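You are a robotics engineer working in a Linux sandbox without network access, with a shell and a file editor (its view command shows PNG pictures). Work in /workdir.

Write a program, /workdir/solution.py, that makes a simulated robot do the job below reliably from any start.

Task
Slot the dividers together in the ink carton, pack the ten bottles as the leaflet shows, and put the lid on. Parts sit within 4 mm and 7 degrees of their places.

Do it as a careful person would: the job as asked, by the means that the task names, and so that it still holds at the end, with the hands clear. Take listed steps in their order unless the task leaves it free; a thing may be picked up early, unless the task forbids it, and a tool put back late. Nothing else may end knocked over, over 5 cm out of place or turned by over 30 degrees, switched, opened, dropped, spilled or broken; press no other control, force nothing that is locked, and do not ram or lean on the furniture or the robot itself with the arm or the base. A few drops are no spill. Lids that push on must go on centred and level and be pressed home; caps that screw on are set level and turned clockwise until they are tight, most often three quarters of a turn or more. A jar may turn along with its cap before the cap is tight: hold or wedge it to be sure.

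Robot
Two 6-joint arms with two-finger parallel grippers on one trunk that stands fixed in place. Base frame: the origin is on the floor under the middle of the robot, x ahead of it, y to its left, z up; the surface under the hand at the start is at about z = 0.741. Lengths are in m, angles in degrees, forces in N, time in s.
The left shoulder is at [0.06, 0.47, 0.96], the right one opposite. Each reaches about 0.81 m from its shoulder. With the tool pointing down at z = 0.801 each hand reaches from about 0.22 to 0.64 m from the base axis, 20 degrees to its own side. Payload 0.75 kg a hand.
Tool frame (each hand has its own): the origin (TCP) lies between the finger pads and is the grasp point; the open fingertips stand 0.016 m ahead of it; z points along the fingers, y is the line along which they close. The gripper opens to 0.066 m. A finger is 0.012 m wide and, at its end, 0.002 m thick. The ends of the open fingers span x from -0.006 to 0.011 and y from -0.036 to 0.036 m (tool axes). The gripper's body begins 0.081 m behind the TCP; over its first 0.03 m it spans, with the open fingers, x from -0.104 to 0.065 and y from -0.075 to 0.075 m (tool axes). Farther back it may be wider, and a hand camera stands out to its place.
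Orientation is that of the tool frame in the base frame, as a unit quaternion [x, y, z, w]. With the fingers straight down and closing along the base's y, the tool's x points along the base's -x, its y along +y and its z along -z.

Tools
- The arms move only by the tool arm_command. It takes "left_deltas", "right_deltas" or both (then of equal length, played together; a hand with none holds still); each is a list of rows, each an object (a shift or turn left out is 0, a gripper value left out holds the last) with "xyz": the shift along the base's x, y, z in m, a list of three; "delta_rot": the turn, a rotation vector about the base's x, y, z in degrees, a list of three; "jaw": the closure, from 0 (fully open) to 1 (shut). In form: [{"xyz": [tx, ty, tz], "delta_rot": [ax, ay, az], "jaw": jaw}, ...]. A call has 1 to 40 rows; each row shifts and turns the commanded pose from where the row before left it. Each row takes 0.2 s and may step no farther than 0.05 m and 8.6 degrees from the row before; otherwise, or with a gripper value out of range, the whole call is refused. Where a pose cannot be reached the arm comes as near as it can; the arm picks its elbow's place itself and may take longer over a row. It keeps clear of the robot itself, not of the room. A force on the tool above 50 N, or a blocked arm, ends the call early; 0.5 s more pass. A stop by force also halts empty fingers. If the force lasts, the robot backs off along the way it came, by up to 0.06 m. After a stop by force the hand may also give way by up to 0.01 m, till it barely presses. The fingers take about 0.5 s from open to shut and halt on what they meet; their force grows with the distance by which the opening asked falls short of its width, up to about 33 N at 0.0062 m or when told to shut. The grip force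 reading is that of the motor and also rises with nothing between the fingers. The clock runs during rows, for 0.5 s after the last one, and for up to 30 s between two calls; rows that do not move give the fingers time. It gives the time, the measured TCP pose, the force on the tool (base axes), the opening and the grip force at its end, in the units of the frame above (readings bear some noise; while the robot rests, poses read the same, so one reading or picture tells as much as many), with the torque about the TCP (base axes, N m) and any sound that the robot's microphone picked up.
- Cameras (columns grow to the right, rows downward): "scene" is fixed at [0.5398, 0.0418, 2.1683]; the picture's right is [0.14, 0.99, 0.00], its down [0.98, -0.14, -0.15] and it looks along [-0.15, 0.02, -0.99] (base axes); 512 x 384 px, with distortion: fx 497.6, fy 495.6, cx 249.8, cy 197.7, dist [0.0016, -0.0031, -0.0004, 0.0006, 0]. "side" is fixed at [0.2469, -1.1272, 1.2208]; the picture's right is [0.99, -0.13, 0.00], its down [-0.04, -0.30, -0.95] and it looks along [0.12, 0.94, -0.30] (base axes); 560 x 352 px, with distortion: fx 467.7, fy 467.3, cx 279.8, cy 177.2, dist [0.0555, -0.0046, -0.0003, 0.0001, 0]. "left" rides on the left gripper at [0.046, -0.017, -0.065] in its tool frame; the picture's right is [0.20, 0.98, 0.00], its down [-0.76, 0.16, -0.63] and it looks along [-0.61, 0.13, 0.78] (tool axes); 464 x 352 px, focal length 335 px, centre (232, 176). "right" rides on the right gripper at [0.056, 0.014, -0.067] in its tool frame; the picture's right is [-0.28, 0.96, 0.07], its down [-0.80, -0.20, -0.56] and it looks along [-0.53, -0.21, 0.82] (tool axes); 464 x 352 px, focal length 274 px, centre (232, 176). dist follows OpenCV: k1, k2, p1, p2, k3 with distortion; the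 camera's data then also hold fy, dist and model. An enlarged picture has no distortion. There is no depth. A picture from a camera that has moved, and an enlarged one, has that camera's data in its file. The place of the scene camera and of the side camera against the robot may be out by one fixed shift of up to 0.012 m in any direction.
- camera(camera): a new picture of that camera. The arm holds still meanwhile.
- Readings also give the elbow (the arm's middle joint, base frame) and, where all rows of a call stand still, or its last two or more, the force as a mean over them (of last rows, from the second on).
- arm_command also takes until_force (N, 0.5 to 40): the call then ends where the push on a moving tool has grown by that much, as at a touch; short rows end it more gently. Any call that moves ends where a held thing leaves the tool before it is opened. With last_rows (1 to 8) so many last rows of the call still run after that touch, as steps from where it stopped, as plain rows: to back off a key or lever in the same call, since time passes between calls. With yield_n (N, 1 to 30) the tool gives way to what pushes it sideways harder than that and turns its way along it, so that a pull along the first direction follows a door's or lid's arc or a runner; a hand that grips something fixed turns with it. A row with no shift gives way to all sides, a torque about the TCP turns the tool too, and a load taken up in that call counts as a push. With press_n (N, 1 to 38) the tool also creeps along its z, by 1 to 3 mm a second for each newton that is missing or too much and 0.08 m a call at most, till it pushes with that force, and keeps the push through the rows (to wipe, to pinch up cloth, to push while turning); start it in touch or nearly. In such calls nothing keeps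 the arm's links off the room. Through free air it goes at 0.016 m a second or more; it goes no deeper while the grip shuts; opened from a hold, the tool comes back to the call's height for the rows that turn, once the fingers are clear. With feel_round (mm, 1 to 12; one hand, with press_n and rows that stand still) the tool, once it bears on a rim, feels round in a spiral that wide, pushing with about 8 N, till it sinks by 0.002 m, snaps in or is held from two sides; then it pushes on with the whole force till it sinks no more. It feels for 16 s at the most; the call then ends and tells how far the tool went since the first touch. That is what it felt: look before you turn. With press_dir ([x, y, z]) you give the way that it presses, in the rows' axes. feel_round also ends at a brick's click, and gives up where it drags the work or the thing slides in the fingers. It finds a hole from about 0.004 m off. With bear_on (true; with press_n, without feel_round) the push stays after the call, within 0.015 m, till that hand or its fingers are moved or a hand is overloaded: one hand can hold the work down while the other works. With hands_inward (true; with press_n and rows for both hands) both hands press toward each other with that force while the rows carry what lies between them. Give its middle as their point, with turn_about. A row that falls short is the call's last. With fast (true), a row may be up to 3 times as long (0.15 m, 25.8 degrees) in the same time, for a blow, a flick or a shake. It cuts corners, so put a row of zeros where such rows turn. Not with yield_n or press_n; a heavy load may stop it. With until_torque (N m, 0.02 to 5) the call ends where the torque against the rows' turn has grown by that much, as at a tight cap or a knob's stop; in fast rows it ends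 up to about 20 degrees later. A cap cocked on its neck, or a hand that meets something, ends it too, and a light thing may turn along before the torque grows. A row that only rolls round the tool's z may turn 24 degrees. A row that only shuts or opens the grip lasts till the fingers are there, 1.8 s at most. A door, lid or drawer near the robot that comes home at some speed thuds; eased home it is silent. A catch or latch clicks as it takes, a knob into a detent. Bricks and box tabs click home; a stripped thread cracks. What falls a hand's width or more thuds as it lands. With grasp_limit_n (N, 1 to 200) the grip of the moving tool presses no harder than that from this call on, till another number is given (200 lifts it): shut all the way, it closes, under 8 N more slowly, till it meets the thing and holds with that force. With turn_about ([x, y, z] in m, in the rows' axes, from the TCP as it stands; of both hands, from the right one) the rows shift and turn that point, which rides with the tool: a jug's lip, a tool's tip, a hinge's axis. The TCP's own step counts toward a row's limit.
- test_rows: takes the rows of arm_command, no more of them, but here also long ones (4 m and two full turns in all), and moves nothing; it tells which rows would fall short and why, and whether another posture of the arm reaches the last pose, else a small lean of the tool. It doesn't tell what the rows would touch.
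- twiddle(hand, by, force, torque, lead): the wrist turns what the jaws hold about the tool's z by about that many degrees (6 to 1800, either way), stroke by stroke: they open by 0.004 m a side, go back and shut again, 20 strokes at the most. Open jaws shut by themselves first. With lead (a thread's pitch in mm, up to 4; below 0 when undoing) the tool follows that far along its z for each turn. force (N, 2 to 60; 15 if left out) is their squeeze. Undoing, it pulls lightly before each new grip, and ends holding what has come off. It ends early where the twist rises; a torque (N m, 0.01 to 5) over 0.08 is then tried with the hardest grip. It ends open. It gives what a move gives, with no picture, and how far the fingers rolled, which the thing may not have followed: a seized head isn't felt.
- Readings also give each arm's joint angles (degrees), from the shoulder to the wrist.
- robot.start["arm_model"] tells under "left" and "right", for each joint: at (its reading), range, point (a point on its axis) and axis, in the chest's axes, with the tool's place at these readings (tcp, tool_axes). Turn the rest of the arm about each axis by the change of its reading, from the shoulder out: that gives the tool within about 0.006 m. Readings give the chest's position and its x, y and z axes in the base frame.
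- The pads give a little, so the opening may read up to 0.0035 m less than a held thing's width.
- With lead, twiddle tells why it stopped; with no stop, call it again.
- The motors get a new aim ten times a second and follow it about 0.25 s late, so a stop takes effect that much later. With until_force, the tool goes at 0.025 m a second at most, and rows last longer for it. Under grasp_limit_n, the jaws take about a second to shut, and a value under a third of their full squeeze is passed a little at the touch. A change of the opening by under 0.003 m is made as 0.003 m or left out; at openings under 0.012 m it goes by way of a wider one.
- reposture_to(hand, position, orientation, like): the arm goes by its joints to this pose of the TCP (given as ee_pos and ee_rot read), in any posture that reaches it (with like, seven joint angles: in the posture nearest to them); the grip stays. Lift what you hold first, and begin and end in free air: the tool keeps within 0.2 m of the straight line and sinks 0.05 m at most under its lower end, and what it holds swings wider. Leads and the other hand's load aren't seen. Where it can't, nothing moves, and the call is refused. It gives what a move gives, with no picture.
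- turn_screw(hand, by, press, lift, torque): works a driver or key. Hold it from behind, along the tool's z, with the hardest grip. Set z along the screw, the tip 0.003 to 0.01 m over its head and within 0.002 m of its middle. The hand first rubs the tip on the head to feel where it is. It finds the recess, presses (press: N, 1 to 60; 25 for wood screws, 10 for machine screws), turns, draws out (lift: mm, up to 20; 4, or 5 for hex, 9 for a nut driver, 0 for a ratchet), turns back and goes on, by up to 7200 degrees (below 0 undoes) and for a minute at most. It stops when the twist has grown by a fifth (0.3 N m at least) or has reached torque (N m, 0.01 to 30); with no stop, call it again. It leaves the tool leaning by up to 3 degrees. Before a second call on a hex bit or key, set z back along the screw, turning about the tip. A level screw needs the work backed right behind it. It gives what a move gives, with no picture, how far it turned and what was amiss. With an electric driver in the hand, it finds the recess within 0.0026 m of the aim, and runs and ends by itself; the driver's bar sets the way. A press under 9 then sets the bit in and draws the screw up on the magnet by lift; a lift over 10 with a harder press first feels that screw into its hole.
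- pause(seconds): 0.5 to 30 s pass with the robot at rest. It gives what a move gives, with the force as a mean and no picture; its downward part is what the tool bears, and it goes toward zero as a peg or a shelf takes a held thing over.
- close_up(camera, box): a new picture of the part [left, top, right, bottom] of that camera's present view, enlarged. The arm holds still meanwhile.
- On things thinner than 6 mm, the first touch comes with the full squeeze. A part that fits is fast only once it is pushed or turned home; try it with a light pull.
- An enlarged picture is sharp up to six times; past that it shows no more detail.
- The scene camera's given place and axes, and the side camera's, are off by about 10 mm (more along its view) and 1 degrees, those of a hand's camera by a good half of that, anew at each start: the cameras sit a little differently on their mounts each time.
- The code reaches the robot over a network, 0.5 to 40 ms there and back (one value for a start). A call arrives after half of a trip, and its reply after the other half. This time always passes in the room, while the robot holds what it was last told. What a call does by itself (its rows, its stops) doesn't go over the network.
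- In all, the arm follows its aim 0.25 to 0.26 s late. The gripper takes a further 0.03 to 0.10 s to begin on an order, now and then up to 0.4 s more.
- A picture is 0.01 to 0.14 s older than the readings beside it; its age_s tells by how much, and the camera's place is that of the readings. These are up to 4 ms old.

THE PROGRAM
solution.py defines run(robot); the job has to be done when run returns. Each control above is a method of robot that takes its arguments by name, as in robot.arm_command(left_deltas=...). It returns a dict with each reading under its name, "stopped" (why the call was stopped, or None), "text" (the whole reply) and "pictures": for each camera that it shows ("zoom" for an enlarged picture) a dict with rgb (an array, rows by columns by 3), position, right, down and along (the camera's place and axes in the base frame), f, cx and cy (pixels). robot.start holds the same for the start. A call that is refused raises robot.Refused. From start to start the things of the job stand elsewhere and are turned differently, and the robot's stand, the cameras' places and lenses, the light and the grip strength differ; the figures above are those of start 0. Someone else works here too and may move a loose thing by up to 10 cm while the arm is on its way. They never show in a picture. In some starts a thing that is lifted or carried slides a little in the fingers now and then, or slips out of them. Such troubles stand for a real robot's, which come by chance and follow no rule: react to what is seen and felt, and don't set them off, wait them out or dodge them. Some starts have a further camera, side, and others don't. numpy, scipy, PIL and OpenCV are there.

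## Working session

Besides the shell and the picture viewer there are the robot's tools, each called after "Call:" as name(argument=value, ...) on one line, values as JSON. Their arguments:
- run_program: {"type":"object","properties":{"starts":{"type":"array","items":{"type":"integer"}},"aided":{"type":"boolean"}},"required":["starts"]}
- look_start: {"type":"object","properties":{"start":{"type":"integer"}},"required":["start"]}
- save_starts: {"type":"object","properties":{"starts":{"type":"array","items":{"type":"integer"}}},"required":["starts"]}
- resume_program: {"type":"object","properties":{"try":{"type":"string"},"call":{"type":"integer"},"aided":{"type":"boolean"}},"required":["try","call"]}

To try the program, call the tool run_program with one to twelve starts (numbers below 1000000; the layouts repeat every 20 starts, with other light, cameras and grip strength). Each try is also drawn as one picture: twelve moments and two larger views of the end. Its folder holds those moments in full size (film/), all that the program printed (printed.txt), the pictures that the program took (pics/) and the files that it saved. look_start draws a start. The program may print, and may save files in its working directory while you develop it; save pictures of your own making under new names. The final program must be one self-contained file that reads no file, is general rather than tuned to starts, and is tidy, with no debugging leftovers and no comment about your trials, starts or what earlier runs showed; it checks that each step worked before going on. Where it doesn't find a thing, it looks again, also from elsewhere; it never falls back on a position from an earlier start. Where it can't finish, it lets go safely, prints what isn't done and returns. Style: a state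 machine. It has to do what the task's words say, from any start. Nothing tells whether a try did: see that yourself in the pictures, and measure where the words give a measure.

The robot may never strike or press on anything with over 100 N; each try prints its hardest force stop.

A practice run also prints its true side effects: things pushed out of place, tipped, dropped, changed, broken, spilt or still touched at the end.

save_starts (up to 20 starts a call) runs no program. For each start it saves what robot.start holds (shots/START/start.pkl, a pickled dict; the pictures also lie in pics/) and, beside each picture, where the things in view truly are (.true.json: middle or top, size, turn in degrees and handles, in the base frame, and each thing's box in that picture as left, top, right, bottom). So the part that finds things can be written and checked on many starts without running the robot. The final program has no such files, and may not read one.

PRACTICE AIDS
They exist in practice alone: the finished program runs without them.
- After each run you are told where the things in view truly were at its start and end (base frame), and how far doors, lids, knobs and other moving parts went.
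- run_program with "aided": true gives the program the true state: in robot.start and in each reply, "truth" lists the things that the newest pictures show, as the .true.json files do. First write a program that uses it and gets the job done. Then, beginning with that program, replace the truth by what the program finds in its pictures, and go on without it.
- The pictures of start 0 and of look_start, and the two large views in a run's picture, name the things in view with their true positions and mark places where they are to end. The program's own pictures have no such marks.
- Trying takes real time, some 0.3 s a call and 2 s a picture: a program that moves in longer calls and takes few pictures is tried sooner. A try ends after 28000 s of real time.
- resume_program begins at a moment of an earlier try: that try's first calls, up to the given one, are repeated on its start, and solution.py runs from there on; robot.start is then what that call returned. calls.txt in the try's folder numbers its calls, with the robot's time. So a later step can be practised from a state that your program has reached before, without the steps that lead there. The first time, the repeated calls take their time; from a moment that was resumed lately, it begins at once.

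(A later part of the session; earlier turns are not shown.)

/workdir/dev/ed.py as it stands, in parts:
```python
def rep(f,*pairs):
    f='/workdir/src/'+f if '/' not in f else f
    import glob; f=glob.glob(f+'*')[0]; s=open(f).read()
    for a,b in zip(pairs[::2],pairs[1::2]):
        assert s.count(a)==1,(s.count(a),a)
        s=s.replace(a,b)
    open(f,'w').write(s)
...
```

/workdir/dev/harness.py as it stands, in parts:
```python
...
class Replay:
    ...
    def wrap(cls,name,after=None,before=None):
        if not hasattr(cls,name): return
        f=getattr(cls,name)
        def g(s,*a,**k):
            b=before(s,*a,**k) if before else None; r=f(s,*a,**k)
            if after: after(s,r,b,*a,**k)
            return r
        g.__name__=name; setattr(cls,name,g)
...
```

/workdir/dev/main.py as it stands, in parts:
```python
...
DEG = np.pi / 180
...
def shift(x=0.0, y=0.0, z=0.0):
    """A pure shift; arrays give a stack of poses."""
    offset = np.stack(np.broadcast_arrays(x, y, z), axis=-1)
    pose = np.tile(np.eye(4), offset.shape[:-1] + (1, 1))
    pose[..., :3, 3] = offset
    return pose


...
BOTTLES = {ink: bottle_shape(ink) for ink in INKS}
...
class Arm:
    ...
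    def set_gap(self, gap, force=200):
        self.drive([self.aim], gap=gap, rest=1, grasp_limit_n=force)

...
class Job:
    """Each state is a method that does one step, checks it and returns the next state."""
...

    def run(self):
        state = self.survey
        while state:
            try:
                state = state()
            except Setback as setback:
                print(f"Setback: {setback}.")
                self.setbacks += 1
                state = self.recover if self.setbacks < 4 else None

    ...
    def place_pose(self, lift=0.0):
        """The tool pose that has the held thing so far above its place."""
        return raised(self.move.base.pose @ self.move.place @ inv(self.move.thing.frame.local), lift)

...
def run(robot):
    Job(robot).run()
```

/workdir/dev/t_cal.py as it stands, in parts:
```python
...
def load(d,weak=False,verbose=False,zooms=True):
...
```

```bash
cd /workdir && cat src/30_vision* src/40_world*
```

```text
# -------------------------------------------------------------------------------------- vision

RANDOM = np.random.default_rng(0)
GOOD_MATCH, SURE_MATCH, GOOD_RESEMBLANCE = 0.45, 0.56, 0.3

Guess = namedtuple("Guess", "resemblance pose scale")
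Match = namedtuple("Match", "pose scale info pull quality count")


class Picture:
    """An undistorted picture, the camera's frame, and which pixels the robot leaves clear."""

    def __init__(self, shot, frame):
        self.frame, self.f = frame, shot["f"]
        self.centre = np.array([shot["cx"], shot["cy"]]) - 0.5
        self.rgb = cv2.GaussianBlur(np.asarray(shot["rgb"], np.float32), (0, 0), 0.6)
        self.clear = np.pad(np.ones(np.subtract(self.rgb.shape[:2], 6), np.uint8), 3)
        self.colours = None

    def project(self, points):
        """Pixels of points that are given in the camera's frame."""
        return self.centre + self.f * points[..., :2] / np.maximum(points[..., 2:], 1e-4)

    def lookup(self, layer, pixels):
        column, row = np.moveaxis(np.rint(pixels).astype(int), -1, 0)
        return layer[row.clip(0, layer.shape[0] - 1), column.clip(0, layer.shape[1] - 1)]

    def cover(self, points, margin):
        """Marks the convex hull of these points of the base frame as hidden."""
        points = carry(inv(self.frame.pose), points)
        points = (points[points[:, 2] > 2 * MM, None] + margin * radials(6)).reshape(-1, 3)
        if len(points):
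            cv2.fillConvexPoly(self.clear, cv2.convexHull(self.project(points).astype(np.int32)), 0)

    def classify(self, table_height):
        """Rates each pixel for each colour of the job, taking the table's own colour as the reference."""
        smooth = np.log(cv2.GaussianBlur(self.rgb, (0, 0), 0.8) + 6)
        spots = np.column_stack(grid(np.arange(0.3, 0.6, 0.01), np.arange(-0.55, 0.6, 0.01), table_height))
        pixels = self.project(carry(inv(self.frame.pose), spots))
        samples = self.lookup(smooth, pixels)[self.lookup(self.clear, pixels) > 0]
        if len(samples) < 50:
            samples = smooth[self.clear > 0][::20]
        greenness = samples[:, 1] - samples[:, 0]
        red, green, blue = np.moveaxis(smooth - np.median(samples[greenness >= np.median(greenness)], axis=0), 2, 0)
        redness, blueness = smooth[..., 0] - smooth[..., 1], smooth[..., 2] - smooth[..., 1]
        warmth = redness - blueness
        grey = ramp(np.abs(warmth), 0.42, 0.28)
        rating = {
            "red": ramp(redness + 0.5 * np.minimum(blueness, 0), 0.3, 0.5),
            "blue": ramp(blueness, 0.2, 0.35) * ramp(warmth, -0.25, -0.45),
            "black": grey * ramp(red - green, 0.05, 0.13) * ramp(green, 0.3, 0.05),
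            "white": grey * ramp(red - green, 0.04, 0.1) * ramp(np.minimum(red, blue + 0.1), 0.1, 0.25),
            "table": (ramp(red - green, 0.13, 0.06) * ramp(np.abs(blue - green), 0.2, 0.1)
                      * ramp(green, -1.2, -0.8))}
        rating["brown"] = (ramp(red - green, 0.15, 0.3) * ramp(warmth, 0.1, 0.25) * (1 - rating["red"])
                           * (1 - rating["white"] * ramp(green, 0.2, 0.4)))
        self.colours = {name: np.where(self.clear, layer, 0.3).astype(np.float32)
                        for name, layer in rating.items()}

    def resemblance(self, shape, poses):
        """How well the colours speak for the shape at each of these poses; 1 at best."""
        poses, total = inv(self.frame.pose) @ poses, 0
        for colour, weight, pairs in shape.probes:
            seen = [self.lookup(self.colours[colour], self.project(carry(poses, points)))
                    for points in pairs]
            total = total + weight * np.minimum(*seen).mean(axis=-1)
        return total

    def edges_across(self, pixels, normals, signs, reach):
        """The clearest edges within reach along each normal: their offsets and strengths (n, k)."""
        steps = np.arange(-reach - 1, reach + 1.5, 0.5)
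        strip = 0
        for aside in (-1.2, 0, 1.2):
            spots = (pixels + aside * normals[:, ::-1] * [1, -1])[:, None] + steps[:, None] * normals[:, None]
            strip = strip + cv2.remap(self.rgb, spots.astype(np.float32), None, cv2.INTER_CUBIC) / 3
        slope = strip[:, 2:] - strip[:, :-2]
        size = norm(slope, axis=2)
        before, here, after = size[:, :-2], size[:, 1:-1], size[:, 2:]
        contrast = here / (strip[:, 2:-2].mean(axis=2) + 40)
        strength = contrast ** 2 / (contrast ** 2 + 0.04 ** 2) * (here > before) * (here >= after)
        strength *= np.where(slope[:, 1:-1] @ [1, -0.4, 0] * signs[:, None] < 0, 0.3, 1)
        strength *= self.lookup(self.clear, spots[:, 2:-2])
        strength *= np.sqrt(here / (cv2.dilate(here, np.ones((1, 13), np.uint8)) + 1e-6))
        offsets = steps[2:-2] + 0.25 * (before - after) / np.minimum(before - 2 * here + after, -1e-6)
        best = np.argsort(-strength, axis=1)[:, :3 + reach // 5]
        return np.take_along_axis(offsets, best, 1).clip(-99, 99), np.take_along_axis(strength, best, 1)


class Outline:
    """The edge points of a shape that a picture should show, and how they move with the shape."""

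    def __init__(self, picture, shape, pose, scale, others):
        camera = picture.frame.pose
        seen = inv(camera) @ pose
        points, tangent, face, other_face, lit, radius = np.split(shape.edges, [3, 6, 9, 12, 13], axis=1)
        to_eye = inv(seen)[:3, 3] / scale - points
        across = np.cross(tangent, to_eye)
        nearness = radius / np.maximum(norm(across, axis=1, keepdims=True), 1e-6)
        points = points + radius * (np.sqrt(np.maximum(1 - nearness ** 2, 0)) * unit(across)
                                    + nearness * np.cross(unit(across), tangent))
        facing = np.maximum(np.sum(face * to_eye, axis=1), np.sum(other_face * to_eye, axis=1))
        spots = carry(seen, scale * points)
        keep = np.flatnonzero((facing > 0) & (np.abs(nearness[:, 0]) < 0.8) & (spots[:, 2] > 0.02)
                              & (norm(across, axis=1) > 0.2 * norm(to_eye, axis=1))
                              & (picture.lookup(picture.clear, picture.project(spots)) > 0))
        keep = keep[~hidden_by([], shape.drums, inv(seen)[:3, 3] / scale, points[keep], -0.3 * MM)]
        for other_shape, other_pose in others:
            if len(keep):
                back = inv(other_pose)
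                keep = keep[~hidden_by(other_shape.boxes, other_shape.drums, (back @ camera)[:3, 3],
                                       carry(back @ pose, scale * points[keep]), 1.2 * MM)]
        points, spots, turned = points[keep], spots[keep], seen[:3, :3]
        self.pixels = picture.project(spots)
        self.per_metre = picture.f / spots[:, 2]
        plane = np.cross(spots, tangent[keep] @ turned.T)
        plane /= np.maximum(norm(plane[:, :2], axis=1, keepdims=True), 1e-12)
        self.normals = plane[:, :2]
        gradient = self.per_metre[:, None] * plane @ turned
        self.jacobian = np.column_stack([gradient, np.cross(scale * points, gradient),
                                         np.sum(points * gradient, axis=1)])
        self.signs = (-np.sign(np.sum(gradient * other_face[keep], axis=1)) * lit[keep, 0]
                      * (np.sum(face * to_eye, axis=1)[keep] > 0))


def closest_edges(offsets, strengths, expected, width):
    """For each outline point, the offset of the edge that suits it best, and how well it does."""
    suits = strengths * np.exp(-0.5 * ((offsets - expected[:, None]) / width[:, None]) ** 2)
    rows, best = np.arange(len(suits)), suits.argmax(axis=1)
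    return offsets[rows, best], suits[rows, best]


def anneal(score, count, first=600, later=150, rounds=9):
    """Maximises score(guesses, width) over vectors of standard normal unknowns, coarse to fine."""
    guesses = np.vstack([np.zeros(count), 1.2 * RANDOM.standard_normal((first, count))])
    for width in 0.5 * 0.65 ** np.arange(rounds):
        elite = guesses[np.argsort(-score(guesses, width))[:12]]
        parents = elite[RANDOM.integers(12, size=(3, later))]
        guesses = np.vstack([elite, parents[0] + 0.5 * (parents[1] - parents[2])
                             + 0.6 * width * RANDOM.standard_normal((later, count))])
    return elite[0]


def match_outline(picture, shape, pose, scale, cov, others):
    """Fits a shape to a picture's edges; cov is the doubt about its pose (as own step) and scale.

    Returns a Match, or None if too little of the shape is in view.
    """
    root, guess = root_of(cov), np.zeros(7)
    for first in (True, False, False):
        step = root @ guess
        outline = Outline(picture, shape, pose @ to_pose(step), scale + step[6], others)
        count = len(outline.pixels)
        if count < 25:
            return None
        moves = outline.jacobian @ root
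        doubt = norm(moves, axis=1)
        noise = np.hypot(0.35, 0.15 * MM * outline.per_metre)
        reach = int(np.clip(3 * np.percentile(doubt, 90), 4, 50)) if first else 5
        offsets, strengths = picture.edges_across(outline.pixels, outline.normals, outline.signs, reach)
        offsets += (moves @ guess)[:, None]
        if first:
            few = slice(None, None, 1 + count // 160)

            def score(guesses, width):
                miss = offsets[few] - (guesses @ moves[few].T)[..., None]
                suits = strengths[few] / (1 + (miss / np.hypot(2 * noise, 0.5 * width * doubt)[few, None]) ** 2)
                return suits.max(axis=2).mean(axis=1) - 0.004 * np.sum(guesses ** 2, axis=1)

            guess = anneal(score, 7, *((600, 150) if reach > 5 else (60, 30, 4)))
        for width in (4, 3, 2, 2):
            found, suits = closest_edges(offsets, strengths, moves @ guess, width * noise)
            weights = suits / noise ** 2 / (2 + count / 30)
            guess = np.linalg.solve(moves.T * weights @ moves + np.eye(7), moves.T @ (weights * found))
    weighted = outline.jacobian.T * weights
    step = root @ guess
    return Match(pose @ to_pose(step), scale + step[6], weighted @ outline.jacobian,
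                 weighted @ (found - moves @ guess), suits.mean(), count)


def likely_poses(picture, shape, table, scale, yaws, count, scale_doubt=0.0):
    """The most promising distinct Guesses at where on the table a shape stands, best first."""
    pitch = 0.006 if len(yaws) == 1 else 0.015
    places = table @ shift(*grid(np.arange(0.12, 0.92, pitch), np.arange(-0.8, 0.85, pitch)))
    colour, _, pairs = shape.probes[0]
    tops = picture.project(carry(inv(picture.frame.pose) @ places, pairs[1, ::3]))
    places = places[np.mean(picture.lookup(picture.colours[colour], tops) > 0.5, axis=1) > 0.1]
    if not len(places):
        return []
    scores = np.array([picture.resemblance(shape, places @ turn("z", yaw) @ stretch(scale)) for yaw in yaws])
    poses, scores = places @ turn("z", yaws[scores.argmax(axis=0)]), scores.max(axis=0)
    sigma, found = np.array([pitch, pitch, 6 * DEG * (len(yaws) > 1), scale_doubt]), []
    while len(found) < count and scores.max() > 0.1:
        seed = poses[scores.argmax()]

        def guess(unknowns):
            x, y, yaw, growth = (unknowns * sigma).T
            pose = seed @ shift(x, y) @ turn("z", yaw)
            return Guess(picture.resemblance(shape, pose @ stretch(scale + growth)), pose, scale + growth)

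        found.append(guess(anneal(lambda unknowns, _: guess(unknowns).resemblance, 4, 300, 100, 7)))
        scores[norm(poses[:, :2, 3] - seed[:2, 3], axis=1) < 4.5 * pitch] = 0
    return sorted(found, key=lambda entry: -entry.resemblance)


def stitch(whole, tiles):
    """One large shot out of enlarged tiles, each brought to the brightness of the whole view."""
    zoom = tiles[0]["f"] / whole["f"]
    rough = cv2.resize(np.asarray(whole["rgb"], np.float32), None, fx=zoom, fy=zoom)
    large = {"rgb": rough.copy(), "f": tiles[0]["f"], "cx": zoom * whole["cx"], "cy": zoom * whole["cy"]}
    for tile in tiles:
        k = large["f"] / tile["f"]
        warp = np.array([[k, 0, large["cx"] - 0.5 - k * (tile["cx"] - 0.5)],
                         [0, k, large["cy"] - 0.5 - k * (tile["cy"] - 0.5)]])
        rgb = np.asarray(tile["rgb"], np.float32)
        inner = np.pad(np.ones(np.subtract(rgb.shape[:2], 4), np.uint8), 2)
        inside = cv2.warpAffine(inner, warp, rough.shape[1::-1], flags=cv2.INTER_NEAREST) > 0
        pixels = cv2.warpAffine(rgb, warp, rough.shape[1::-1], flags=cv2.INTER_CUBIC)[inside].clip(min=0)
        large["rgb"][inside] = pixels * rough[inside].mean(axis=0) / pixels.mean(axis=0)
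    return large


# ----------------------------------------------------------------------------------- the world

KNOWN = spread(0.01, 0.01, 0.01, 0.01, 0.01, 0.01)
SPOTTED = spread(5, 5, 0.1, 0.02, 0.02, 2.5)
ANYWHERE = spread(200, 200, 0.1, 0.02, 0.02, 30)
IN_RACK = spread(10, 0.5, 0.3, 0.5, 0.2, 0.4)


class Thing:
    """A thing of the job. Its frame rides with the table, the rack, the carton or a hand."""

    def __init__(self, world, name, shape, frame=None):
        self.world, self.name, self.shape = world, name, shape
        self.frame = frame or Frame(world.belief, world.table, np.eye(4), KNOWN)
        self.own_scale = 1.0 if shape in (LEAFLET, OPEN_FINGERS) else None
        self.found = False
        self.seat = None

    @property
    def pose(self):
        return self.frame.pose

    @property
    def scale(self):
        return self.own_scale or self.world.scale


class World:
    """Finds the things in pictures and keeps their estimate up to date."""

    def __init__(self):
        self.belief = Belief()
        self.size_span = self.belief.add([0.03])
        self.table = Frame(self.belief, None, shift(z=0.741), spread(0, 0, 8, 0, 0, 0))
        self.table_edge = None
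        self.leaflet, self.carton = Thing(self, "leaflet", LEAFLET), Thing(self, "carton", CARTON)
        self.lid, self.rack = Thing(self, "lid", LID), Thing(self, "rack", RACK)
        self.long_divider = Thing(self, "long divider", LONG_DIVIDER)
        self.short_dividers = [Thing(self, "short divider", SHORT_DIVIDER) for _ in SLOTS]
        self.dividers = [self.long_divider] + self.short_dividers
        self.bottles = [Thing(self, "bottle", None) for _ in range(10)]
        self.things = [self.carton, self.lid, self.rack] + self.dividers + self.bottles + [self.leaflet]

    @property
    def scale(self):
        return 0.985 + self.belief.mean[self.size_span][0]

    def sized(self, x=0.0, y=0.0, z=0.0):
        """A shift that is given in the shapes' millimetres."""
        return shift(*(np.multiply(value, MM * self.scale) for value in (x, y, z)))

    def solids(self, *apart_from):
        return [(thing.shape, thing.pose @ stretch(thing.scale))
                for thing in self.things if thing.found and thing not in apart_from]

    def distance(self, points, solids, far=0.1):
        """How far points are from the nearest of the solids, up to a limit."""
        nearest = np.full(points.shape[:-1], far)
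        for shape, pose in solids:
            near = np.hypot(points[..., 0] - pose[0, 3], points[..., 1] - pose[1, 3]) < shape.extent + far
            if near.any():
                nearest[near] = np.minimum(nearest[near], distance_to(shape, carry(inv(pose), points[near])))
        return nearest

    def riders(self, frame):
        return [thing for thing in self.things if thing.found and thing.frame.parent is frame]

    # Following things that have been found.

    def relation(self, picture, thing):
        """The Jacobian of a thing's own step against the camera, and of its scale."""
        pose, twists = thing.frame.linearise()
        jacobian = np.zeros((7, len(self.belief.mean)))
        jacobian[:6] = own_steps(pose, twists - picture.frame.linearise()[1])
        jacobian[6, self.size_span] = thing.own_scale is None
        return jacobian

    def match(self, picture, thing):
        jacobian = self.relation(picture, thing)
        return match_outline(picture, thing.shape, thing.pose, thing.scale,
                             jacobian @ self.belief.cov @ jacobian.T, self.solids(thing))

    def absorb(self, picture, thing, match):
        seen = inv(picture.frame.pose) @ match.pose

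        def model():
            miss = to_step(inv(picture.frame.pose @ seen) @ thing.pose)
            return np.r_[miss, thing.scale - match.scale], self.relation(picture, thing)

        self.belief.absorb(model, match.info, match.pull)

    def measure(self, picture, thing):
        """True if the thing is where it is thought to be, False if not, None if out of sight."""
        match = self.match(picture, thing)
        if match is None:
            return None
        if match.quality >= GOOD_MATCH:
            self.absorb(picture, thing, match)
        return bool(match.quality >= GOOD_MATCH)

    def align(self, picture):
        """Brings a camera that may be several degrees off into line, by the things' colours."""
        picture.classify(self.table.pose[2, 3])
        camera, twists = picture.frame.linearise()
        jacobian = own_steps(camera, twists)
        root, solids = root_of(jacobian @ self.belief.cov @ jacobian.T), self.solids()

        def score(guesses, _):
            undo = camera @ inv(to_pose(guesses @ root.T)) @ inv(camera)
            return sum(picture.resemblance(shape, undo @ pose) * (1 if len(shape.drums) else 3)
                       for shape, pose in solids) - 0.02 * np.sum(guesses ** 2, axis=1)

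        best = camera @ to_pose(root @ anneal(score, 6, 2500, 200, 12))

        def model():
            pose, twists = picture.frame.linearise()
            return to_step(inv(best) @ pose), own_steps(pose, twists)

        moves = [own_steps(shift(x, y, 0.3), np.eye(6))[:2] for x, y, _ in 0.08 * radials(3)]
        self.belief.absorb(model, sum(move.T @ move for move in moves) / (6 * MM) ** 2, np.zeros(6))

    # Finding things.

    def is_taken(self, pose, *apart_from):
        """Whether something that has been found already stands at this place."""
        return any(distance_to(shape, (inv(other) @ raised(pose, 2 * MM))[:3, 3]) < 8 * MM
                   for shape, other in self.solids(*apart_from))

    def try_out(self, picture, thing, pose, parent, sigma):
        """The Match of a thing that is supposed to be near this pose, if its edges bear that out."""
        thing.frame.put(parent, inv(parent.pose) @ pose, sigma)
        match = self.match(picture, thing)
        return match if match and match.quality >= (GOOD_MATCH if thing is self.rack else SURE_MATCH) else None

    def stand(self, picture, thing, match):
        """Enters a thing that has been found on the table."""
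        thing.frame.put(self.table, shift(*match.pose[:2, 3]) @ turn("z", yaw_of(match.pose)), ANYWHERE)
        self.absorb(picture, thing, match)
        thing.found = True

    def search(self, picture):
        """Looks through a picture for all things that have not been found."""
        picture.classify(self.table.pose[2, 3])
        if self.table_edge is None:
            self.trace_table(picture)
        if not self.leaflet.found:
            self.search_leaflet(picture)
        for thing in (self.lid, self.carton, self.rack):
            if not thing.found:
                self.search_block(picture, thing)
        self.search_bottles(picture)
        for divider in self.dividers:
            if self.rack.found and not divider.found:
                self.search_rack(picture, divider)

    def search_leaflet(self, picture):
        guesses = [guess for scale in (0.88, 0.96, 1.04) for guess in
                   likely_poses(picture, LEAFLET, self.table.pose, scale, np.arange(-35, 36, 7) * DEG, 2, 0.05)]
        best = max(guesses, key=lambda guess: guess.resemblance, default=None)
        if best and best.resemblance > 0.55:
            self.leaflet.own_scale, info = float(best.scale), np.diag([1e5, 1e5, 0, 0, 0, 1e4, 0])
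            self.stand(picture, self.leaflet, Match(best.pose, best.scale, info, np.zeros(7), best.resemblance, 0))

    def search_block(self, picture, thing):
        yaws, riders, tried = yaw_of(thing.pose) + np.arange(-85, 90, 10) * DEG, self.riders(thing.frame), []
        for guess in likely_poses(picture, thing.shape, self.table.pose, self.scale, yaws, 12):
            if guess.resemblance >= GOOD_RESEMBLANCE and not self.is_taken(guess.pose, *riders):
                match = self.try_out(picture, thing, guess.pose, self.table, SPOTTED)
                if match:
                    tried.append((guess.resemblance + 2 * match.quality, match))
        if tried:
            self.stand(picture, thing, max(tried, key=lambda entry: entry[0])[1])
        else:
            thing.frame.put(self.table, shift(-1) @ turn("z", yaws.mean()), KNOWN)

    def search_bottles(self, picture):
        missing, tried = [bottle for bottle in self.bottles if not bottle.found], []
        for ink in INKS if missing else ():
            missing[0].shape = BOTTLES[ink]
            for guess in likely_poses(picture, BOTTLES[ink], self.table.pose, self.scale, np.zeros(1), 14):
                if guess.resemblance >= GOOD_RESEMBLANCE and self.inside_table(guess.pose[:2, 3]) > -0.1:
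                    match = self.try_out(picture, missing[0], guess.pose, self.table, SPOTTED)
                    if match:
                        tried.append((guess.resemblance + 2 * match.quality, ink, picture.frame.pose, match))
        for _, ink, camera, match in sorted(tried, key=lambda entry: -entry[0]):
            match = match._replace(pose=picture.frame.pose @ inv(camera) @ match.pose)
            if missing and not self.is_taken(match.pose):
                bottle = missing.pop()
                bottle.name, bottle.shape = f"{ink} bottle", BOTTLES[ink]
                self.stand(picture, bottle, match)

    def search_rack(self, picture, divider):
        slots = self.rack.pose @ self.sized(0, RACK_PITCH * np.arange(-2, 3), RACK_FLOOR)
        tried = [(self.try_out(picture, divider, slot, self.rack.frame, IN_RACK), slot) for slot in slots
                 if all(abs((inv(slot) @ other.pose)[1, 3]) > 0.01 for other in self.riders(self.rack.frame))]
        tried = [entry for entry in tried if entry[0]]
        if tried:
            match, slot = max(tried, key=lambda entry: entry[0].quality)
            divider.frame.put(self.rack.frame, inv(self.rack.pose) @ slot, IN_RACK)
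            self.absorb(picture, divider, match)
            divider.found = True

    def trace_table(self, picture):
        """Notes how far the table's top reaches."""
        x, y = np.meshgrid(np.arange(0.1, 0.8, 0.004), np.arange(-0.7, 0.7, 0.004))
        spots = carry(inv(picture.frame.pose) @ self.table.pose, np.stack([x, y, 0 * x], axis=-1))
        bare = (picture.lookup(picture.colours["table"], picture.project(spots)) > 0.6).astype(np.uint8)
        labels = cv2.connectedComponents(cv2.morphologyEx(bare, cv2.MORPH_OPEN, np.ones((7, 7))))[1]
        largest = labels == 1 + np.bincount(labels.ravel(), minlength=2)[1:].argmax()
        if largest.any():
            self.table_edge = cv2.convexHull(np.column_stack([x[largest], y[largest]]).astype(np.float32))[:, 0]

    def inside_table(self, points):
        """How far inside the table's edge the points lie."""
        inward = unit(np.roll(self.table_edge, -1, axis=0) - self.table_edge)[:, ::-1] * [-1, 1]
        return np.min(points[..., :2] @ inward.T - np.sum(inward * self.table_edge, axis=1), axis=-1)

    def read_leaflet(self, picture):
        """The inks of the leaflet's three bottle steps in their order, or None if not legible."""
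        def sample(*patch):
            points = carry(inv(picture.frame.pose) @ self.leaflet.pose,
                           on_leaflet(*patch, 20) * MM * self.leaflet.scale)
            pixels = picture.project(points)
            return np.log(picture.lookup(picture.rgb, pixels) + 6), picture.lookup(picture.clear, pixels) > 0

        paper, clear = sample(-210, 210, 10, 280)
        if clear.sum() < 40:
            return None
        paper, shown = np.percentile(paper[clear], 70, axis=0), []
        for patch in ((122, 157, 232, 264), (-172, -148, 136, 170), (-51, -12, 129, 166)):
            tone, clear = sample(*patch)
            red, green, blue = (tone - paper).T
            inks = (red - green > 0.5, blue - red > 0.4, (green < -0.9) & (np.abs(red - blue) < 0.25))
            shown.append(np.mean(np.array(inks) & clear, axis=1))
        ranked = sorted((-np.array(shown)[range(3), order].sum(), order)
                        for order in itertools.permutations(range(3)))
        return [INKS[k] for k in ranked[0][1]] if ranked[1][0] - ranked[0][0] > 0.15 else None
```

```bash
cd /workdir && cat dev/harness.py dev/ed.py solution.py; ls runs/013_start101 runs/013_start101/ov runs/013_start101/film; ls runs/013_start101/pics | tail -8
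```

```text
import os; os.environ['OMP_NUM_THREADS']=os.environ['OPENBLAS_NUM_THREADS']='1'
import sys,pickle,time,traceback; sys.path[:0]=['/workdir/dev','/workdir']
from dbg import *
np.set_printoptions(precision=1,suppress=True,linewidth=200,floatmode='fixed')
U=spread(1,1,1,1,1,1)
class Done(BaseException): pass
class Rec:
    def __init__(s,robot): s.r=robot; s.start=robot.start; s.Refused=robot.Refused; s.f=open('replies.pkl','wb'); pickle.dump(robot.start,s.f); s.n=0; s.t=0; s.truth=[]; s.last={}
    def __getattr__(s,name):
        def call(**kw):
            r=getattr(s.r,name)(**kw); pickle.dump((name,kw,r),s.f); s.f.flush(); s.n+=1; s.t=r.get('time',s.t); s.truth=r.get('truth',[])
            if 'time' in r: s.last=r
            return r
        return call
class Replay:
    class Refused(Exception): pass
    def __init__(s,d,upto=1e9): s.f=open(d+'/replies.pkl','rb'); s.start=pickle.load(s.f); s.n=0; s.t=0; s.truth=[]; s.upto=upto; s.last={}
    def __getattr__(s,name):
        def call(**kw):
            try: n,k,r=pickle.load(s.f)
            except EOFError: raise Done
            if n!=name or s.n>=s.upto or k.get('camera')!=kw.get('camera'): raise Done
            s.n+=1; s.t=r.get('time',s.t); s.truth=r.get('truth',[])
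            if 'time' in r: s.last=r
            return r
        return call
def go(R,out='.',show=(),hook=None):
    log=open(out+'/log.txt','w'); job=Job(R); w=job.world; P=lambda *a: print(*a,file=log,flush=True); pend=[]
    os.makedirs(out+'/ov',exist_ok=True)
    def flush():
        for n,p,bad in pend:
            if bad or n in show: cv2.imwrite(out+'/ov/%03d.png'%n,overlay(w,p,k=2 if p.rgb.shape[1]<700 else 1))
        pend.clear()
    def wrap(cls,name,after=None,before=None):
        if not hasattr(cls,name): return
        f=getattr(cls,name)
        def g(s,*a,**k):
            b=before(s,*a,**k) if before else None; r=f(s,*a,**k)
            if after: after(s,r,b,*a,**k)
            return r
        g.__name__=name; setattr(cls,name,g)
    def rel(t):
        m=job.move; T=m.base.pose@m.place; e=step_between(T,t.pose); C=m.base.pose[:3,:3].T; s='est %s'%(np.r_[C@e[:3],C@e[3:]]/U)
        c=[u for u in R.truth if 'carton' in u['name']]; us=[u for u in R.truth if u['name'].split()[-1]==t.name.split()[-1]]
        if c and us and m.seat is not None:
            h=us[0]['size'][2]/2; u=min(us,key=lambda u:norm(u['centre']-(t.pose@shift(z=h))[:3,3]-(c[0]['centre']-(w.carton.pose@shift(z=.031))[:3,3])))
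            s+=' true-est %s tilt %s'%((C@(np.subtract(u['centre'],c[0]['centre'])-((t.pose@w.sized(z=(BOTTLE_HEIGHT if 'bottle' in t.name else CARD_HEIGHT)/2))-w.carton.pose@w.sized(z=CARTON_SIZE[2]/2))[:3,3]))*1000,u['tilt'])
        return s
    for name,f in list(vars(Job).items()):
        if name in 'survey seek calibrate choose inspect grasp carry align lower back_off release verify recover finish press give_up read_leaflet look_closer place_carton final_check set_down'.split():
            def aft(s,r,b,name=name):
                flush(); m=s.move; x=''
                if name in('choose','place_carton') and m and r==s.inspect: x='%s %s cost %.1f at %s -> %s %s q %s'%(m.arm.side,m.thing.name,m.cost,m.thing.pose[:2,3]*1000,'seat' if m.seat is not None else 'table',np.r_[m.place[:2,3]*1000,yaw_of(m.place)/DEG],m.arm.joints.reading_for(m.base.pose@m.place@m.grip)/DEG)+' tilt %.0f'%(180-tilt_of(m.grip)/DEG)
                if name in ('align','lower','verify','press'): x=rel(m.thing)
                if name=='survey': x='missing %s %s'%([t.name for t in w.things if not t.found],s.inks)
                if name=='calibrate': x='L %.1f '%(w.scale*220)+' '.join(str(w.belief.mean[A.joints.span]/DEG) for A in s.arms)
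                P('%d t%.0f %s>%s %s'%(R.n,R.t,name.upper(),getattr(r,'__name__',r),x))
            wrap(Job,name,aft)
    wrap(Cameras,'develop',lambda s,r,b,*a,**k: pend.append([R.n,r,False]))
    last=[None]
    wrap(World,'match',lambda s,r,b,*a,**k: last.__setitem__(0,r))
    def meas(s,r,b,p,t,*a,**k):
        m=last[0]
        if m:
            J=s.relation(p,t); P('    see',R.n,t.name,'q%.2f n%d'%(m.quality,m.count),to_step(inv(b)@inv(p.frame.pose)@t.pose)/U,'sd',np.sqrt(np.abs(np.diag(J@s.belief.cov@J.T)))[:6]/U,'' if r else 'FAIL')
            if not r and pend: pend[-1][2]=True
    wrap(World,'measure',meas,lambda s,p,t,*a,**k: inv(p.frame.pose)@t.pose)
    wrap(Arm,'drive',lambda s,r,b,*a,**k: P('      mv',R.n,s.side[0],s.pose[:3,3]*1000,'off',step_between(s.intent,s.pose)/U,'lead',(s.aim-s.joints.reading)/DEG,s.heading.astype(int),'gap %.1f'%(s.gap*1000),'F',np.array(R.last[s.side+'_force'])),lambda *a,**k: flush())
    main.print=lambda *a: (P('PRINT',R.n,*a),print(R.n,*a))
    if hook: hook(job,P)
    try: job.run()
    except Done: pass
    except Exception: P(traceback.format_exc()); print(traceback.format_exc()[-600:])
    flush(); return job
def run(robot):
    R=Rec(robot); t=time.process_time(); job=go(R); w=job.world
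    print('packed',sum(t.seat is not None for t in w.things),'cpu %.0f'%(time.process_time()-t))
    for cam in ('side','scene'):
        if cam in robot.start['pictures']:
            c=robot.start['pictures'][cam]; d=raised(w.carton.pose,.05)[:3,3]-c['position']; z=d@c['along']; H,W=c['rgb'].shape[:2]
            u=c['cx']+c['f']*(d@c['right'])/z; v=c['cy']+c['f']*(d@c['down'])/z; k=.17*c['f']/z
            robot.close_up(camera=cam,box=[max(0,int(u-k)),max(0,int(v-k*.7)),min(W,int(u+k)),min(H,int(v+k*.7))])
if __name__=='__main__':
    os.makedirs('/tmp/rp',exist_ok=True); show=[int(x) for x in sys.argv[2:]]
    go(Replay(sys.argv[1],max(show) if show else 1e9),'/tmp/rp',show)
def rep(f,*pairs):
    f='/workdir/src/'+f if '/' not in f else f
    import glob; f=glob.glob(f+'*')[0]; s=open(f).read()
    for a,b in zip(pairs[::2],pairs[1::2]):
        assert s.count(a)==1,(s.count(a),a)
        s=s.replace(a,b)
    open(f,'w').write(s)
def between(f,a,b,new):
    import glob; f=glob.glob('/workdir/src/'+f+'*')[0]; s=open(f).read()
    i=s.index(a); j=s.index(b,i) if b else len(s)
    open(f,'w').write(s[:i]+new+s[j:])
import sys; sys.path.insert(0,'/workdir/dev')
from harness import run
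runs/013_start101:
calls.txt
film
film.png
log.txt
ov
pics
printed.txt
replies.pkl
solution.py

runs/013_start101/film:
00_0s.png
01_16s.png
02_34s.png
03_50s.png
04_70s.png
05_90s.png
06_112s.png
07_125s.png
08_144s.png
09_161s.png
10_179s.png
11_194s.png

runs/013_start101/ov:
107.png
116_zoom.json
116_zoom.png
129_zoom.json
129_zoom.png
130_zoom.json
130_zoom.png
131_zoom.json
131_zoom.png
```

View /workdir/runs/013_start101/ov/107.png

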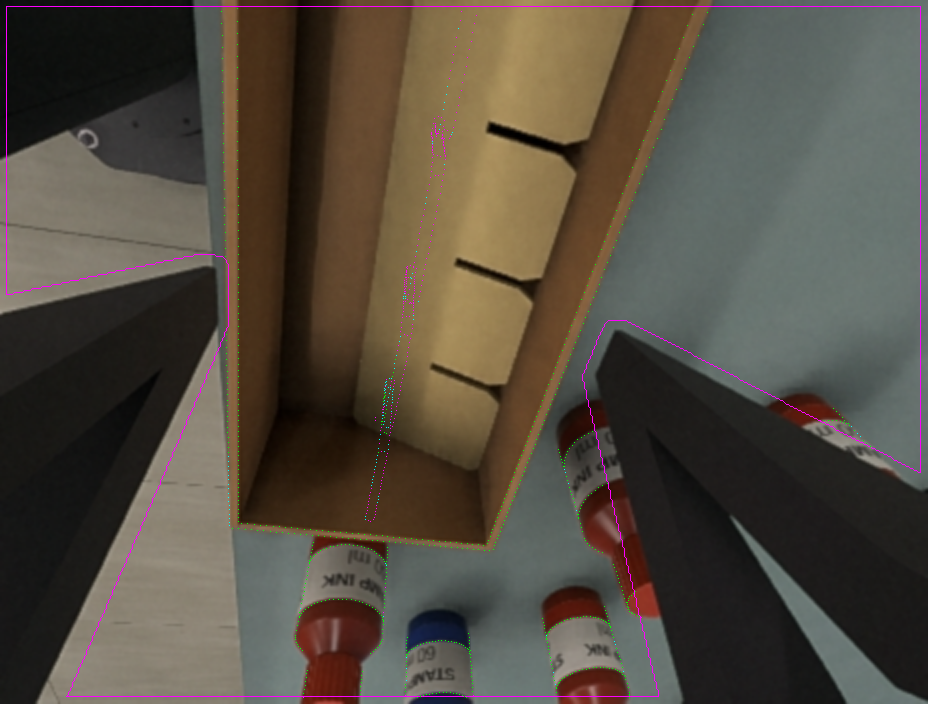

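```bash
cd /workdir && export OMP_NUM_THREADS=1 && python3 - <<'E'
import pickle
f=open('runs/013_start101/replies.pkl','rb'); s=pickle.load(f); n=0
while True:
    try: name,kw,r=pickle.load(f)
    except EOFError: break
    n+=1
    if 95<=n<=107:
        print(n,name,r.get('left_finger_gap'),r.get('left_force'),[(u['name'],u['centre'],u.get('tilt'),u.get('turn')) for u in r.get('truth',[]) if 'long' in u['name'] or 'carton' in u['name']])
E
```

```text
95 close_up None None [('ink carton', [0.34, 0.055, 0.76], 0, None), ('long divider', [0.338, 0.054, 0.838], 1, None)]
96 arm_command 0.0018 [1.1, -2.5, 4.3] [('ink carton', [0.34, 0.055, 0.76], 0, None), ('long divider', [0.34, 0.055, 0.822], 0, None)]
97 arm_command 0.0018 [-0.4, 1.1, 4.1] [('ink carton', [0.34, 0.055, 0.76], 0, None), ('long divider', [0.34, 0.055, 0.822], 1, None)]
98 arm_command 0.0018 [1.9, -3.8, 3.9] [('ink carton', [0.34, 0.055, 0.76], 0, None), ('long divider', [0.341, 0.054, 0.812], 1, None)]
99 arm_command 0.0018 [2.7, -4.0, 3.4] [('ink carton', [0.34, 0.055, 0.76], 0, None), ('long divider', [0.341, 0.054, 0.795], 1, None)]
100 arm_command 0.0018 [2.3, -3.9, 4.0] [('ink carton', [0.34, 0.055, 0.76], 0, None), ('long divider', [0.341, 0.054, 0.773], 1, None)]
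101 arm_command 0.0018 [2.7, -2.5, 5.1] [('ink carton', [0.34, 0.055, 0.76], 0, None), ('long divider', [0.341, 0.054, 0.762], 1, None)]
102 arm_command 0.0018 [2.1, -3.6, 6.3] [('ink carton', [0.34, 0.055, 0.76], 0, None), ('long divider', [0.341, 0.054, 0.762], 0, None)]
103 arm_command 0.0018 [1.1, -0.9, 9.7] [('ink carton', [0.34, 0.055, 0.76], 0, None), ('long divider', [0.341, 0.054, 0.761], 0, None)]
104 arm_command 0.0217 [5.0, -7.8, 0.2] [('ink carton', [0.34, 0.055, 0.76], 0, None), ('long divider', [0.347, 0.054, 0.761], 12, None)]
105 arm_command 0.0217 [-1.4, 2.3, -7.6] [('ink carton', [0.34, 0.055, 0.76], 0, None), ('long divider', [0.346, 0.054, 0.761], 8, None)]
106 arm_command 0.0661 [-1.4, 2.1, -6.7] [('ink carton', [0.34, 0.055, 0.76], 0, None), ('long divider', [0.353, 0.054, 0.74], 81, None)]
107 close_up None None [('ink carton', [0.34, 0.055, 0.76], 0, None), ('long divider', [0.353, 0.054, 0.74], 81, None)]
```

```bash
cd /workdir && sed -n '1,3p;100,110p' runs/013_start101/calls.txt | cut -c1-200; cat dev/dbg.py; cat dev/build.py
```

```text
1 5.4 s arm_command
2 7.3 s arm_command
3 7.3 s close_up
100 186.5 s arm_command
101 187.8 s arm_command
102 188.6 s arm_command
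103 189.3 s arm_command
104 191.0 s arm_command
105 192.3 s arm_command
106 193.4 s arm_command
107 193.4 s close_up
108 193.6 s close_up
109 193.6 s close_up
import sys; sys.path[:0]=['/workdir/dev','/workdir']
import main
from main import *
def overlay(w,p,things=None,k=2,crop=None):
    im=cv2.resize(p.rgb.clip(0,255).astype('u1')[...,::-1].copy(),None,fx=k,fy=k,interpolation=cv2.INTER_CUBIC)
    for c in cv2.findContours(p.clear,cv2.RETR_LIST,cv2.CHAIN_APPROX_SIMPLE)[0]: cv2.polylines(im,[(c*k).astype('i4')],True,(255,0,255))
    allp=[]
    for t in things or [t for t in w.things if t.found and t.shape is not LEAFLET]:
        o=Outline(p,t.shape,t.pose,w.scale,w.solids(t))
        if not len(o.pixels): continue
        off,st=p.edges_across(o.pixels,o.normals,o.signs,5); f,s=closest_edges(off,st,np.zeros(len(off)),2*np.hypot(.35,.15e-3*o.per_metre))
        for q,g in zip(o.pixels,s):
            u,v=((q+.5)*k).astype(int); im[max(v,0):v+1,max(u,0):u+1]=(0,255,0) if g>0.35 else (255,255,0) if g>0.12 else (255,0,255)
        allp.append(o.pixels)
    if crop and allp:
        a=np.vstack(allp)*k; lo=np.maximum(a.min(0)-crop,0).astype(int); hi=(a.max(0)+crop).astype(int); im=im[lo[1]:hi[1],lo[0]:hi[0]]
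    return im
def compare(w,truth,rigid=True):
    A=[];B=[];N=[]
    for t in w.things:
        c=[u for u in truth if u['name'].split()[-1]==t.name.split()[-1] and ('divider' not in t.name or u['name']==t.name)]
        if not t.found or not c: continue
        h={'carton':CARTON_SIZE[2],'divider':CARD_HEIGHT,'bottle':BOTTLE_HEIGHT}[t.name.split()[-1]]
        p=(t.pose@w.sized(z=h/2))[:3,3]; u=min(c,key=lambda u:norm(u['centre']-p)); A.append(p);B.append(u['centre']);N.append(t.name)
    A=np.array(A);B=np.array(B)
    if rigid:
        R=Rotation.align_vectors(B-B.mean(0),A-A.mean(0))[0]; A=R.apply(A-A.mean(0))+B.mean(0)
    return N,(A-B)*1000
import glob
def build():
    s=''.join(open(f).read() for f in sorted(glob.glob('/workdir/src/*.py')))
    open('/workdir/dev/main.py','w').write(s); return s
if __name__=='__main__': print(len(build().split('\n')),'lines')
```

```bash
cd /workdir && export OMP_NUM_THREADS=1 && df -h . | tail -1; du -sh runs/013_start101/*|tail -9; cd dev && python3 - <<'E'
from ed import *
H='/workdir/dev/harness.py'
rep(H,"def go(R,out='.',show=(),hook=None):\n    log=open(out+'/log.txt','w'); job=Job(R); w=job.world;",
'''def shapes():
    d={k:v for k,v in vars(main).items() if isinstance(v,Shape)}; d.update(BOTTLES); return d
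def save(job,R,state,out):
    os.makedirs(out+'/ck',exist_ok=True); f=out+'/ck/%03d_%.1f_%s.pkl'%(R.n,R.t,state)
    if glob.glob(out+'/ck/%03d_*'%R.n): return
    names={id(v):k for k,v in shapes().items()}
    class Pk(pickle.Pickler):
        def persistent_id(s,o): return 'robot' if o is R else names.get(id(o)) or ('none' if isinstance(o,Picture) and job.calibrated else None)
    with open(f,'wb') as h: pickle.dump((R.n,state,[R.last.get(s+'_ee_pos') for s in('left','right')],getattr(R,'origin',None)),h); Pk(h).dump(job)
def load(f,R):
    S=shapes()
    class Un(pickle.Unpickler):
        def persistent_load(s,p): return R if p=='robot' else S.get(p)
    h=open(f,'rb'); R.n,state,_,origin=pickle.load(h); R.origin=origin or os.path.abspath(os.path.dirname(f)+'/..')
    R.start=pickle.load(open(R.origin+'/replies.pkl','rb')); job=Un(h).load(); fresh=Job(R)
    for a,b in [(job,fresh),(job.world,fresh.world),(job.cameras,fresh.cameras),*zip(job.arms,fresh.arms),*zip(job.world.things,fresh.world.things)]:
        for k,v in vars(b).items(): vars(a).setdefault(k,v)
    return job,state
def find_ck(start):
    for f in sorted(glob.glob('/workdir/runs/*/ck/*.pkl'),key=lambda f:(abs(float(os.path.basename(f).split('_')[1])-start['time']),f))[:60]:
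        pos=pickle.load(open(f,'rb'))[2]
        if pos[0] is not None and norm(np.subtract(pos,[start[s+'_ee_pos'] for s in('left','right')]))<.002: return f
    raise RuntimeError('no checkpoint')
def go(R,out='.',show=(),hook=None,ck=None,keep=None):
    first=None
    if R.start.get('time',0)>0 and not ck: ck=find_ck(R.start); print('resumed',ck)
    if ck: job,first=load(ck,R)
    else: job=Job(R)
    log=open(out+'/log.txt','w'); w=job.world;''',
"import sys,pickle,","import sys,glob,pickle,",
"wrap(Job,name,aft)","wrap(Job,name,aft,lambda s,name=name: keep and save(s,R,name,keep))",
"try: job.run()","try: job.run(*([getattr(job,first)] if first else [job.survey]))",
"job=go(R); w=job.world","job=go(R,keep='.',hook=hook); w=job.world",
"def run(robot):","try: from hooks import hook\nexcept ImportError: hook=None\ndef run(robot):",
"'/tmp/rp',show)","'/tmp/rp',show,keep=sys.argv[1] if os.environ.get('KEEP') else None)")
rep('70',"""    def run(self):
        state = self.survey
""","""    def run(self, state):
""","    Job(robot).run()","    job = Job(robot)\n    job.run(job.survey)")
E
python3 build.py; cd ..; KEEP=1 python3 dev/harness.py runs/013_start101; ls runs/013_start101/ck; tail -3 /tmp/rp/log.txt
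```

```text
/dev/vda        252G  2.0G   80G   3% /
4.0K	runs/013_start101/calls.txt
2.3M	runs/013_start101/film
1.2M	runs/013_start101/film.png
24K	runs/013_start101/log.txt
604K	runs/013_start101/ov
8.1M	runs/013_start101/pics
4.0K	runs/013_start101/printed.txt
19M	runs/013_start101/replies.pkl
4.0K	runs/013_start101/solution.py
1579 lines
File "/workdir/dev/harness.py", line 85, in <lambda>
    wrap(Job,name,aft,lambda s,name=name: keep and save(s,R,name,keep))
                                                   ~~~~^^^^^^^^^^^^^^^
  File "/workdir/dev/harness.py", line 35, in save
    with open(f,'wb') as h: pickle.dump((R.n,state,[R.last.get(s+'_ee_pos') for s in('left','right')],getattr(R,'origin',None)),h); Pk(h).dump(job)
                            ~~~~~~~~~~~^^^^^^^^^^^^^^^^^^^^^^^^^^^^^^^^^^^^^^^^^^^^^^^^^^^^^^^^^^^^^^^^^^^^^^^^^^^^^^^^^^^^^^^^^^^
AttributeError: Can't get local object 'Replay.__getattr__.<locals>.call'

000_0.0_survey.pkl
                            ~~~~~~~~~~~^^^^^^^^^^^^^^^^^^^^^^^^^^^^^^^^^^^^^^^^^^^^^^^^^^^^^^^^^^^^^^^^^^^^^^^^^^^^^^^^^^^^^^^^^^^
AttributeError: Can't get local object 'Replay.__getattr__.<locals>.call'
```

```bash
cd /workdir && export OMP_NUM_THREADS=1 && sed -i "s/getattr(R,'origin',None)/vars(R).get('origin')/" dev/harness.py && rm -r runs/013_start101/ck && KEEP=1 python3 dev/harness.py runs/013_start101; ls runs/013_start101/ck | tail -5
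cat > dev/hooks.py <<'E'
from main import *
def hook(job,P):
    def release(s):
        arm=s.move.arm; R=arm.robot
        def tr(): return [(u['tilt']) for u in R.truth if 'long' in u['name']]
        def F(): return np.array(R.last['left_force'])
        rng=np.random.default_rng(1)
        for k in range(24):
            v=k%4; o=[F()]
            if v==2: arm.lead=np.zeros(6); arm.heading=np.zeros(6); arm.aim=arm.joints.reading+np.array([0,-1.0,0,0.2,-1,-.2])*DEG
            if v in(1,2): arm.set_gap(0,1); o+=[R.last['left_grasp_force'],arm.gap,F(),tr()]
            t=R.t; arm.set_gap(0.014,1 if v in (1,2) else 200)
            print(v,*o,'->',tr(),F(),'%.1f'%(R.t-t))
            arm.set_gap(0)
            off=shift(*rng.normal(size=2)*[.001,.0005])
            arm.go(s.place_pose(0.02),pace=0.01,touching=True)
            arm.go(off@s.place_pose(0.006),pace=0.005)
            arm.go(off@s.place_pose(0 if (k+1)%4==3 else -0.005),pace=0.004,touching=True)
    Job.release=release
E
```

```text
107 Setback: the long divider is not where it was put.
093_179.2_align.pkl
097_182.6_lower.pkl
103_189.3_release.pkl
106_193.4_verify.pkl
107_193.4_recover.pkl
```

Call:
resume_program(try="013_start101", call=103, aided=true)

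```text
start 101: the program ran to its end; ended at 189 s after 0 calls; force stops 0; side effects: ic long is still touched; picture: runs/014_start101/film.png
truly, at the start (base frame, m): ink carton middle [0.481, 0.105, 0.76], turned 44.0 degrees; long divider middle [0.494, 0.354, 0.765], turned -96.0 degrees; short divider middle [0.359, 0.37, 0.765], turned 84.0 degrees; short divider middle [0.393, 0.366, 0.765], turned 84.0 degrees; short divider middle [0.427, 0.362, 0.765], turned 84.0 degrees; short divider middle [0.461, 0.358, 0.765], turned 84.0 degrees; ink bottle middle [0.434, -0.041, 0.771], turned -58.0 degrees; ink bottle middle [0.467, -0.173, 0.771], turned -138.0 degrees; ink bottle middle [0.636, -0.056, 0.771], turned -37.0 degrees; ink bottle middle [0.335, 0.191, 0.771], turned -95.0 degrees; ink bottle middle [0.547, -0.412, 0.771], turned 179.0 degrees; ink bottle middle [0.341, 0.009, 0.771], turned 54.0 degrees; ink bottle middle [0.521, -0.023, 0.771], turned -75.0 degrees; ink bottle middle [0.609, -0.29, 0.771], turned 94.0 degrees; ink bottle middle [0.634, 0.219, 0.771], turned -69.0 degrees; ink bottle middle [0.394, -0.204, 0.771], turned -35.0 degrees
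truly, at the end (base frame, m): ink carton middle [0.34, 0.055, 0.76], turned -90.0 degrees; long divider middle [0.341, 0.054, 0.761], turned -90.0 degrees; short divider middle [0.357, 0.37, 0.765], turned 83.0 degrees; short divider middle [0.391, 0.366, 0.765], turned 83.0 degrees; short divider middle [0.425, 0.362, 0.765], turned 83.0 degrees; short divider middle [0.459, 0.358, 0.765], turned 83.0 degrees; ink bottle middle [0.434, -0.041, 0.771], turned -58.0 degrees; ink bottle middle [0.467, -0.173, 0.771], turned -138.0 degrees; ink bottle middle [0.636, -0.056, 0.771], turned -37.0 degrees; ink bottle middle [0.335, 0.191, 0.771], turned -95.0 degrees; ink bottle middle [0.547, -0.412, 0.771], turned 179.0 degrees; ink bottle middle [0.336, -0.128, 0.771], turned 55.0 degrees; ink bottle middle [0.521, -0.023, 0.771], turned -75.0 degrees; ink bottle middle [0.609, -0.29, 0.771], turned 94.0 degrees; ink bottle middle [0.634, 0.219, 0.771], turned -69.0 degrees; ink bottle middle [0.394, -0.204, 0.771], turned -35.0 degrees
resumed /workdir/runs/013_start101/ck/103_189.3_release.pkl
Traceback (most recent call last):
  File "/workdir/dev/harness.py", line 98, in go
    try: job.run(*([getattr(job,first)] if first else [job.survey]))
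         ~~~~~~~^^^^^^^^^^^^^^^^^^^^^^^^^^^^^^^^^^^^^^^^^^^^^^^^^^^^
  File "/workdir/dev/main.py", line 1353, in run
    state = state()
  File "/workdir/dev/hooks.py", line 9, in release
    v=k%4; o=[F()]
              ~^^
  File "/workdir/dev/hooks.py", line 6, in F
    def F(): return np.array(R.last['left_force'])
                             ~~~~~~^^^^^^^^^^^^^^
KeyError: 'left_force'

packed 0 cpu 0
```

```bash
cd /workdir && sed -i "s/    R.start=pickle.load(open(R.origin/    R.last=R.start; R.t=R.start['time']; R.start=pickle.load(open(R.origin/" dev/harness.py
```

```text
(no output)
```

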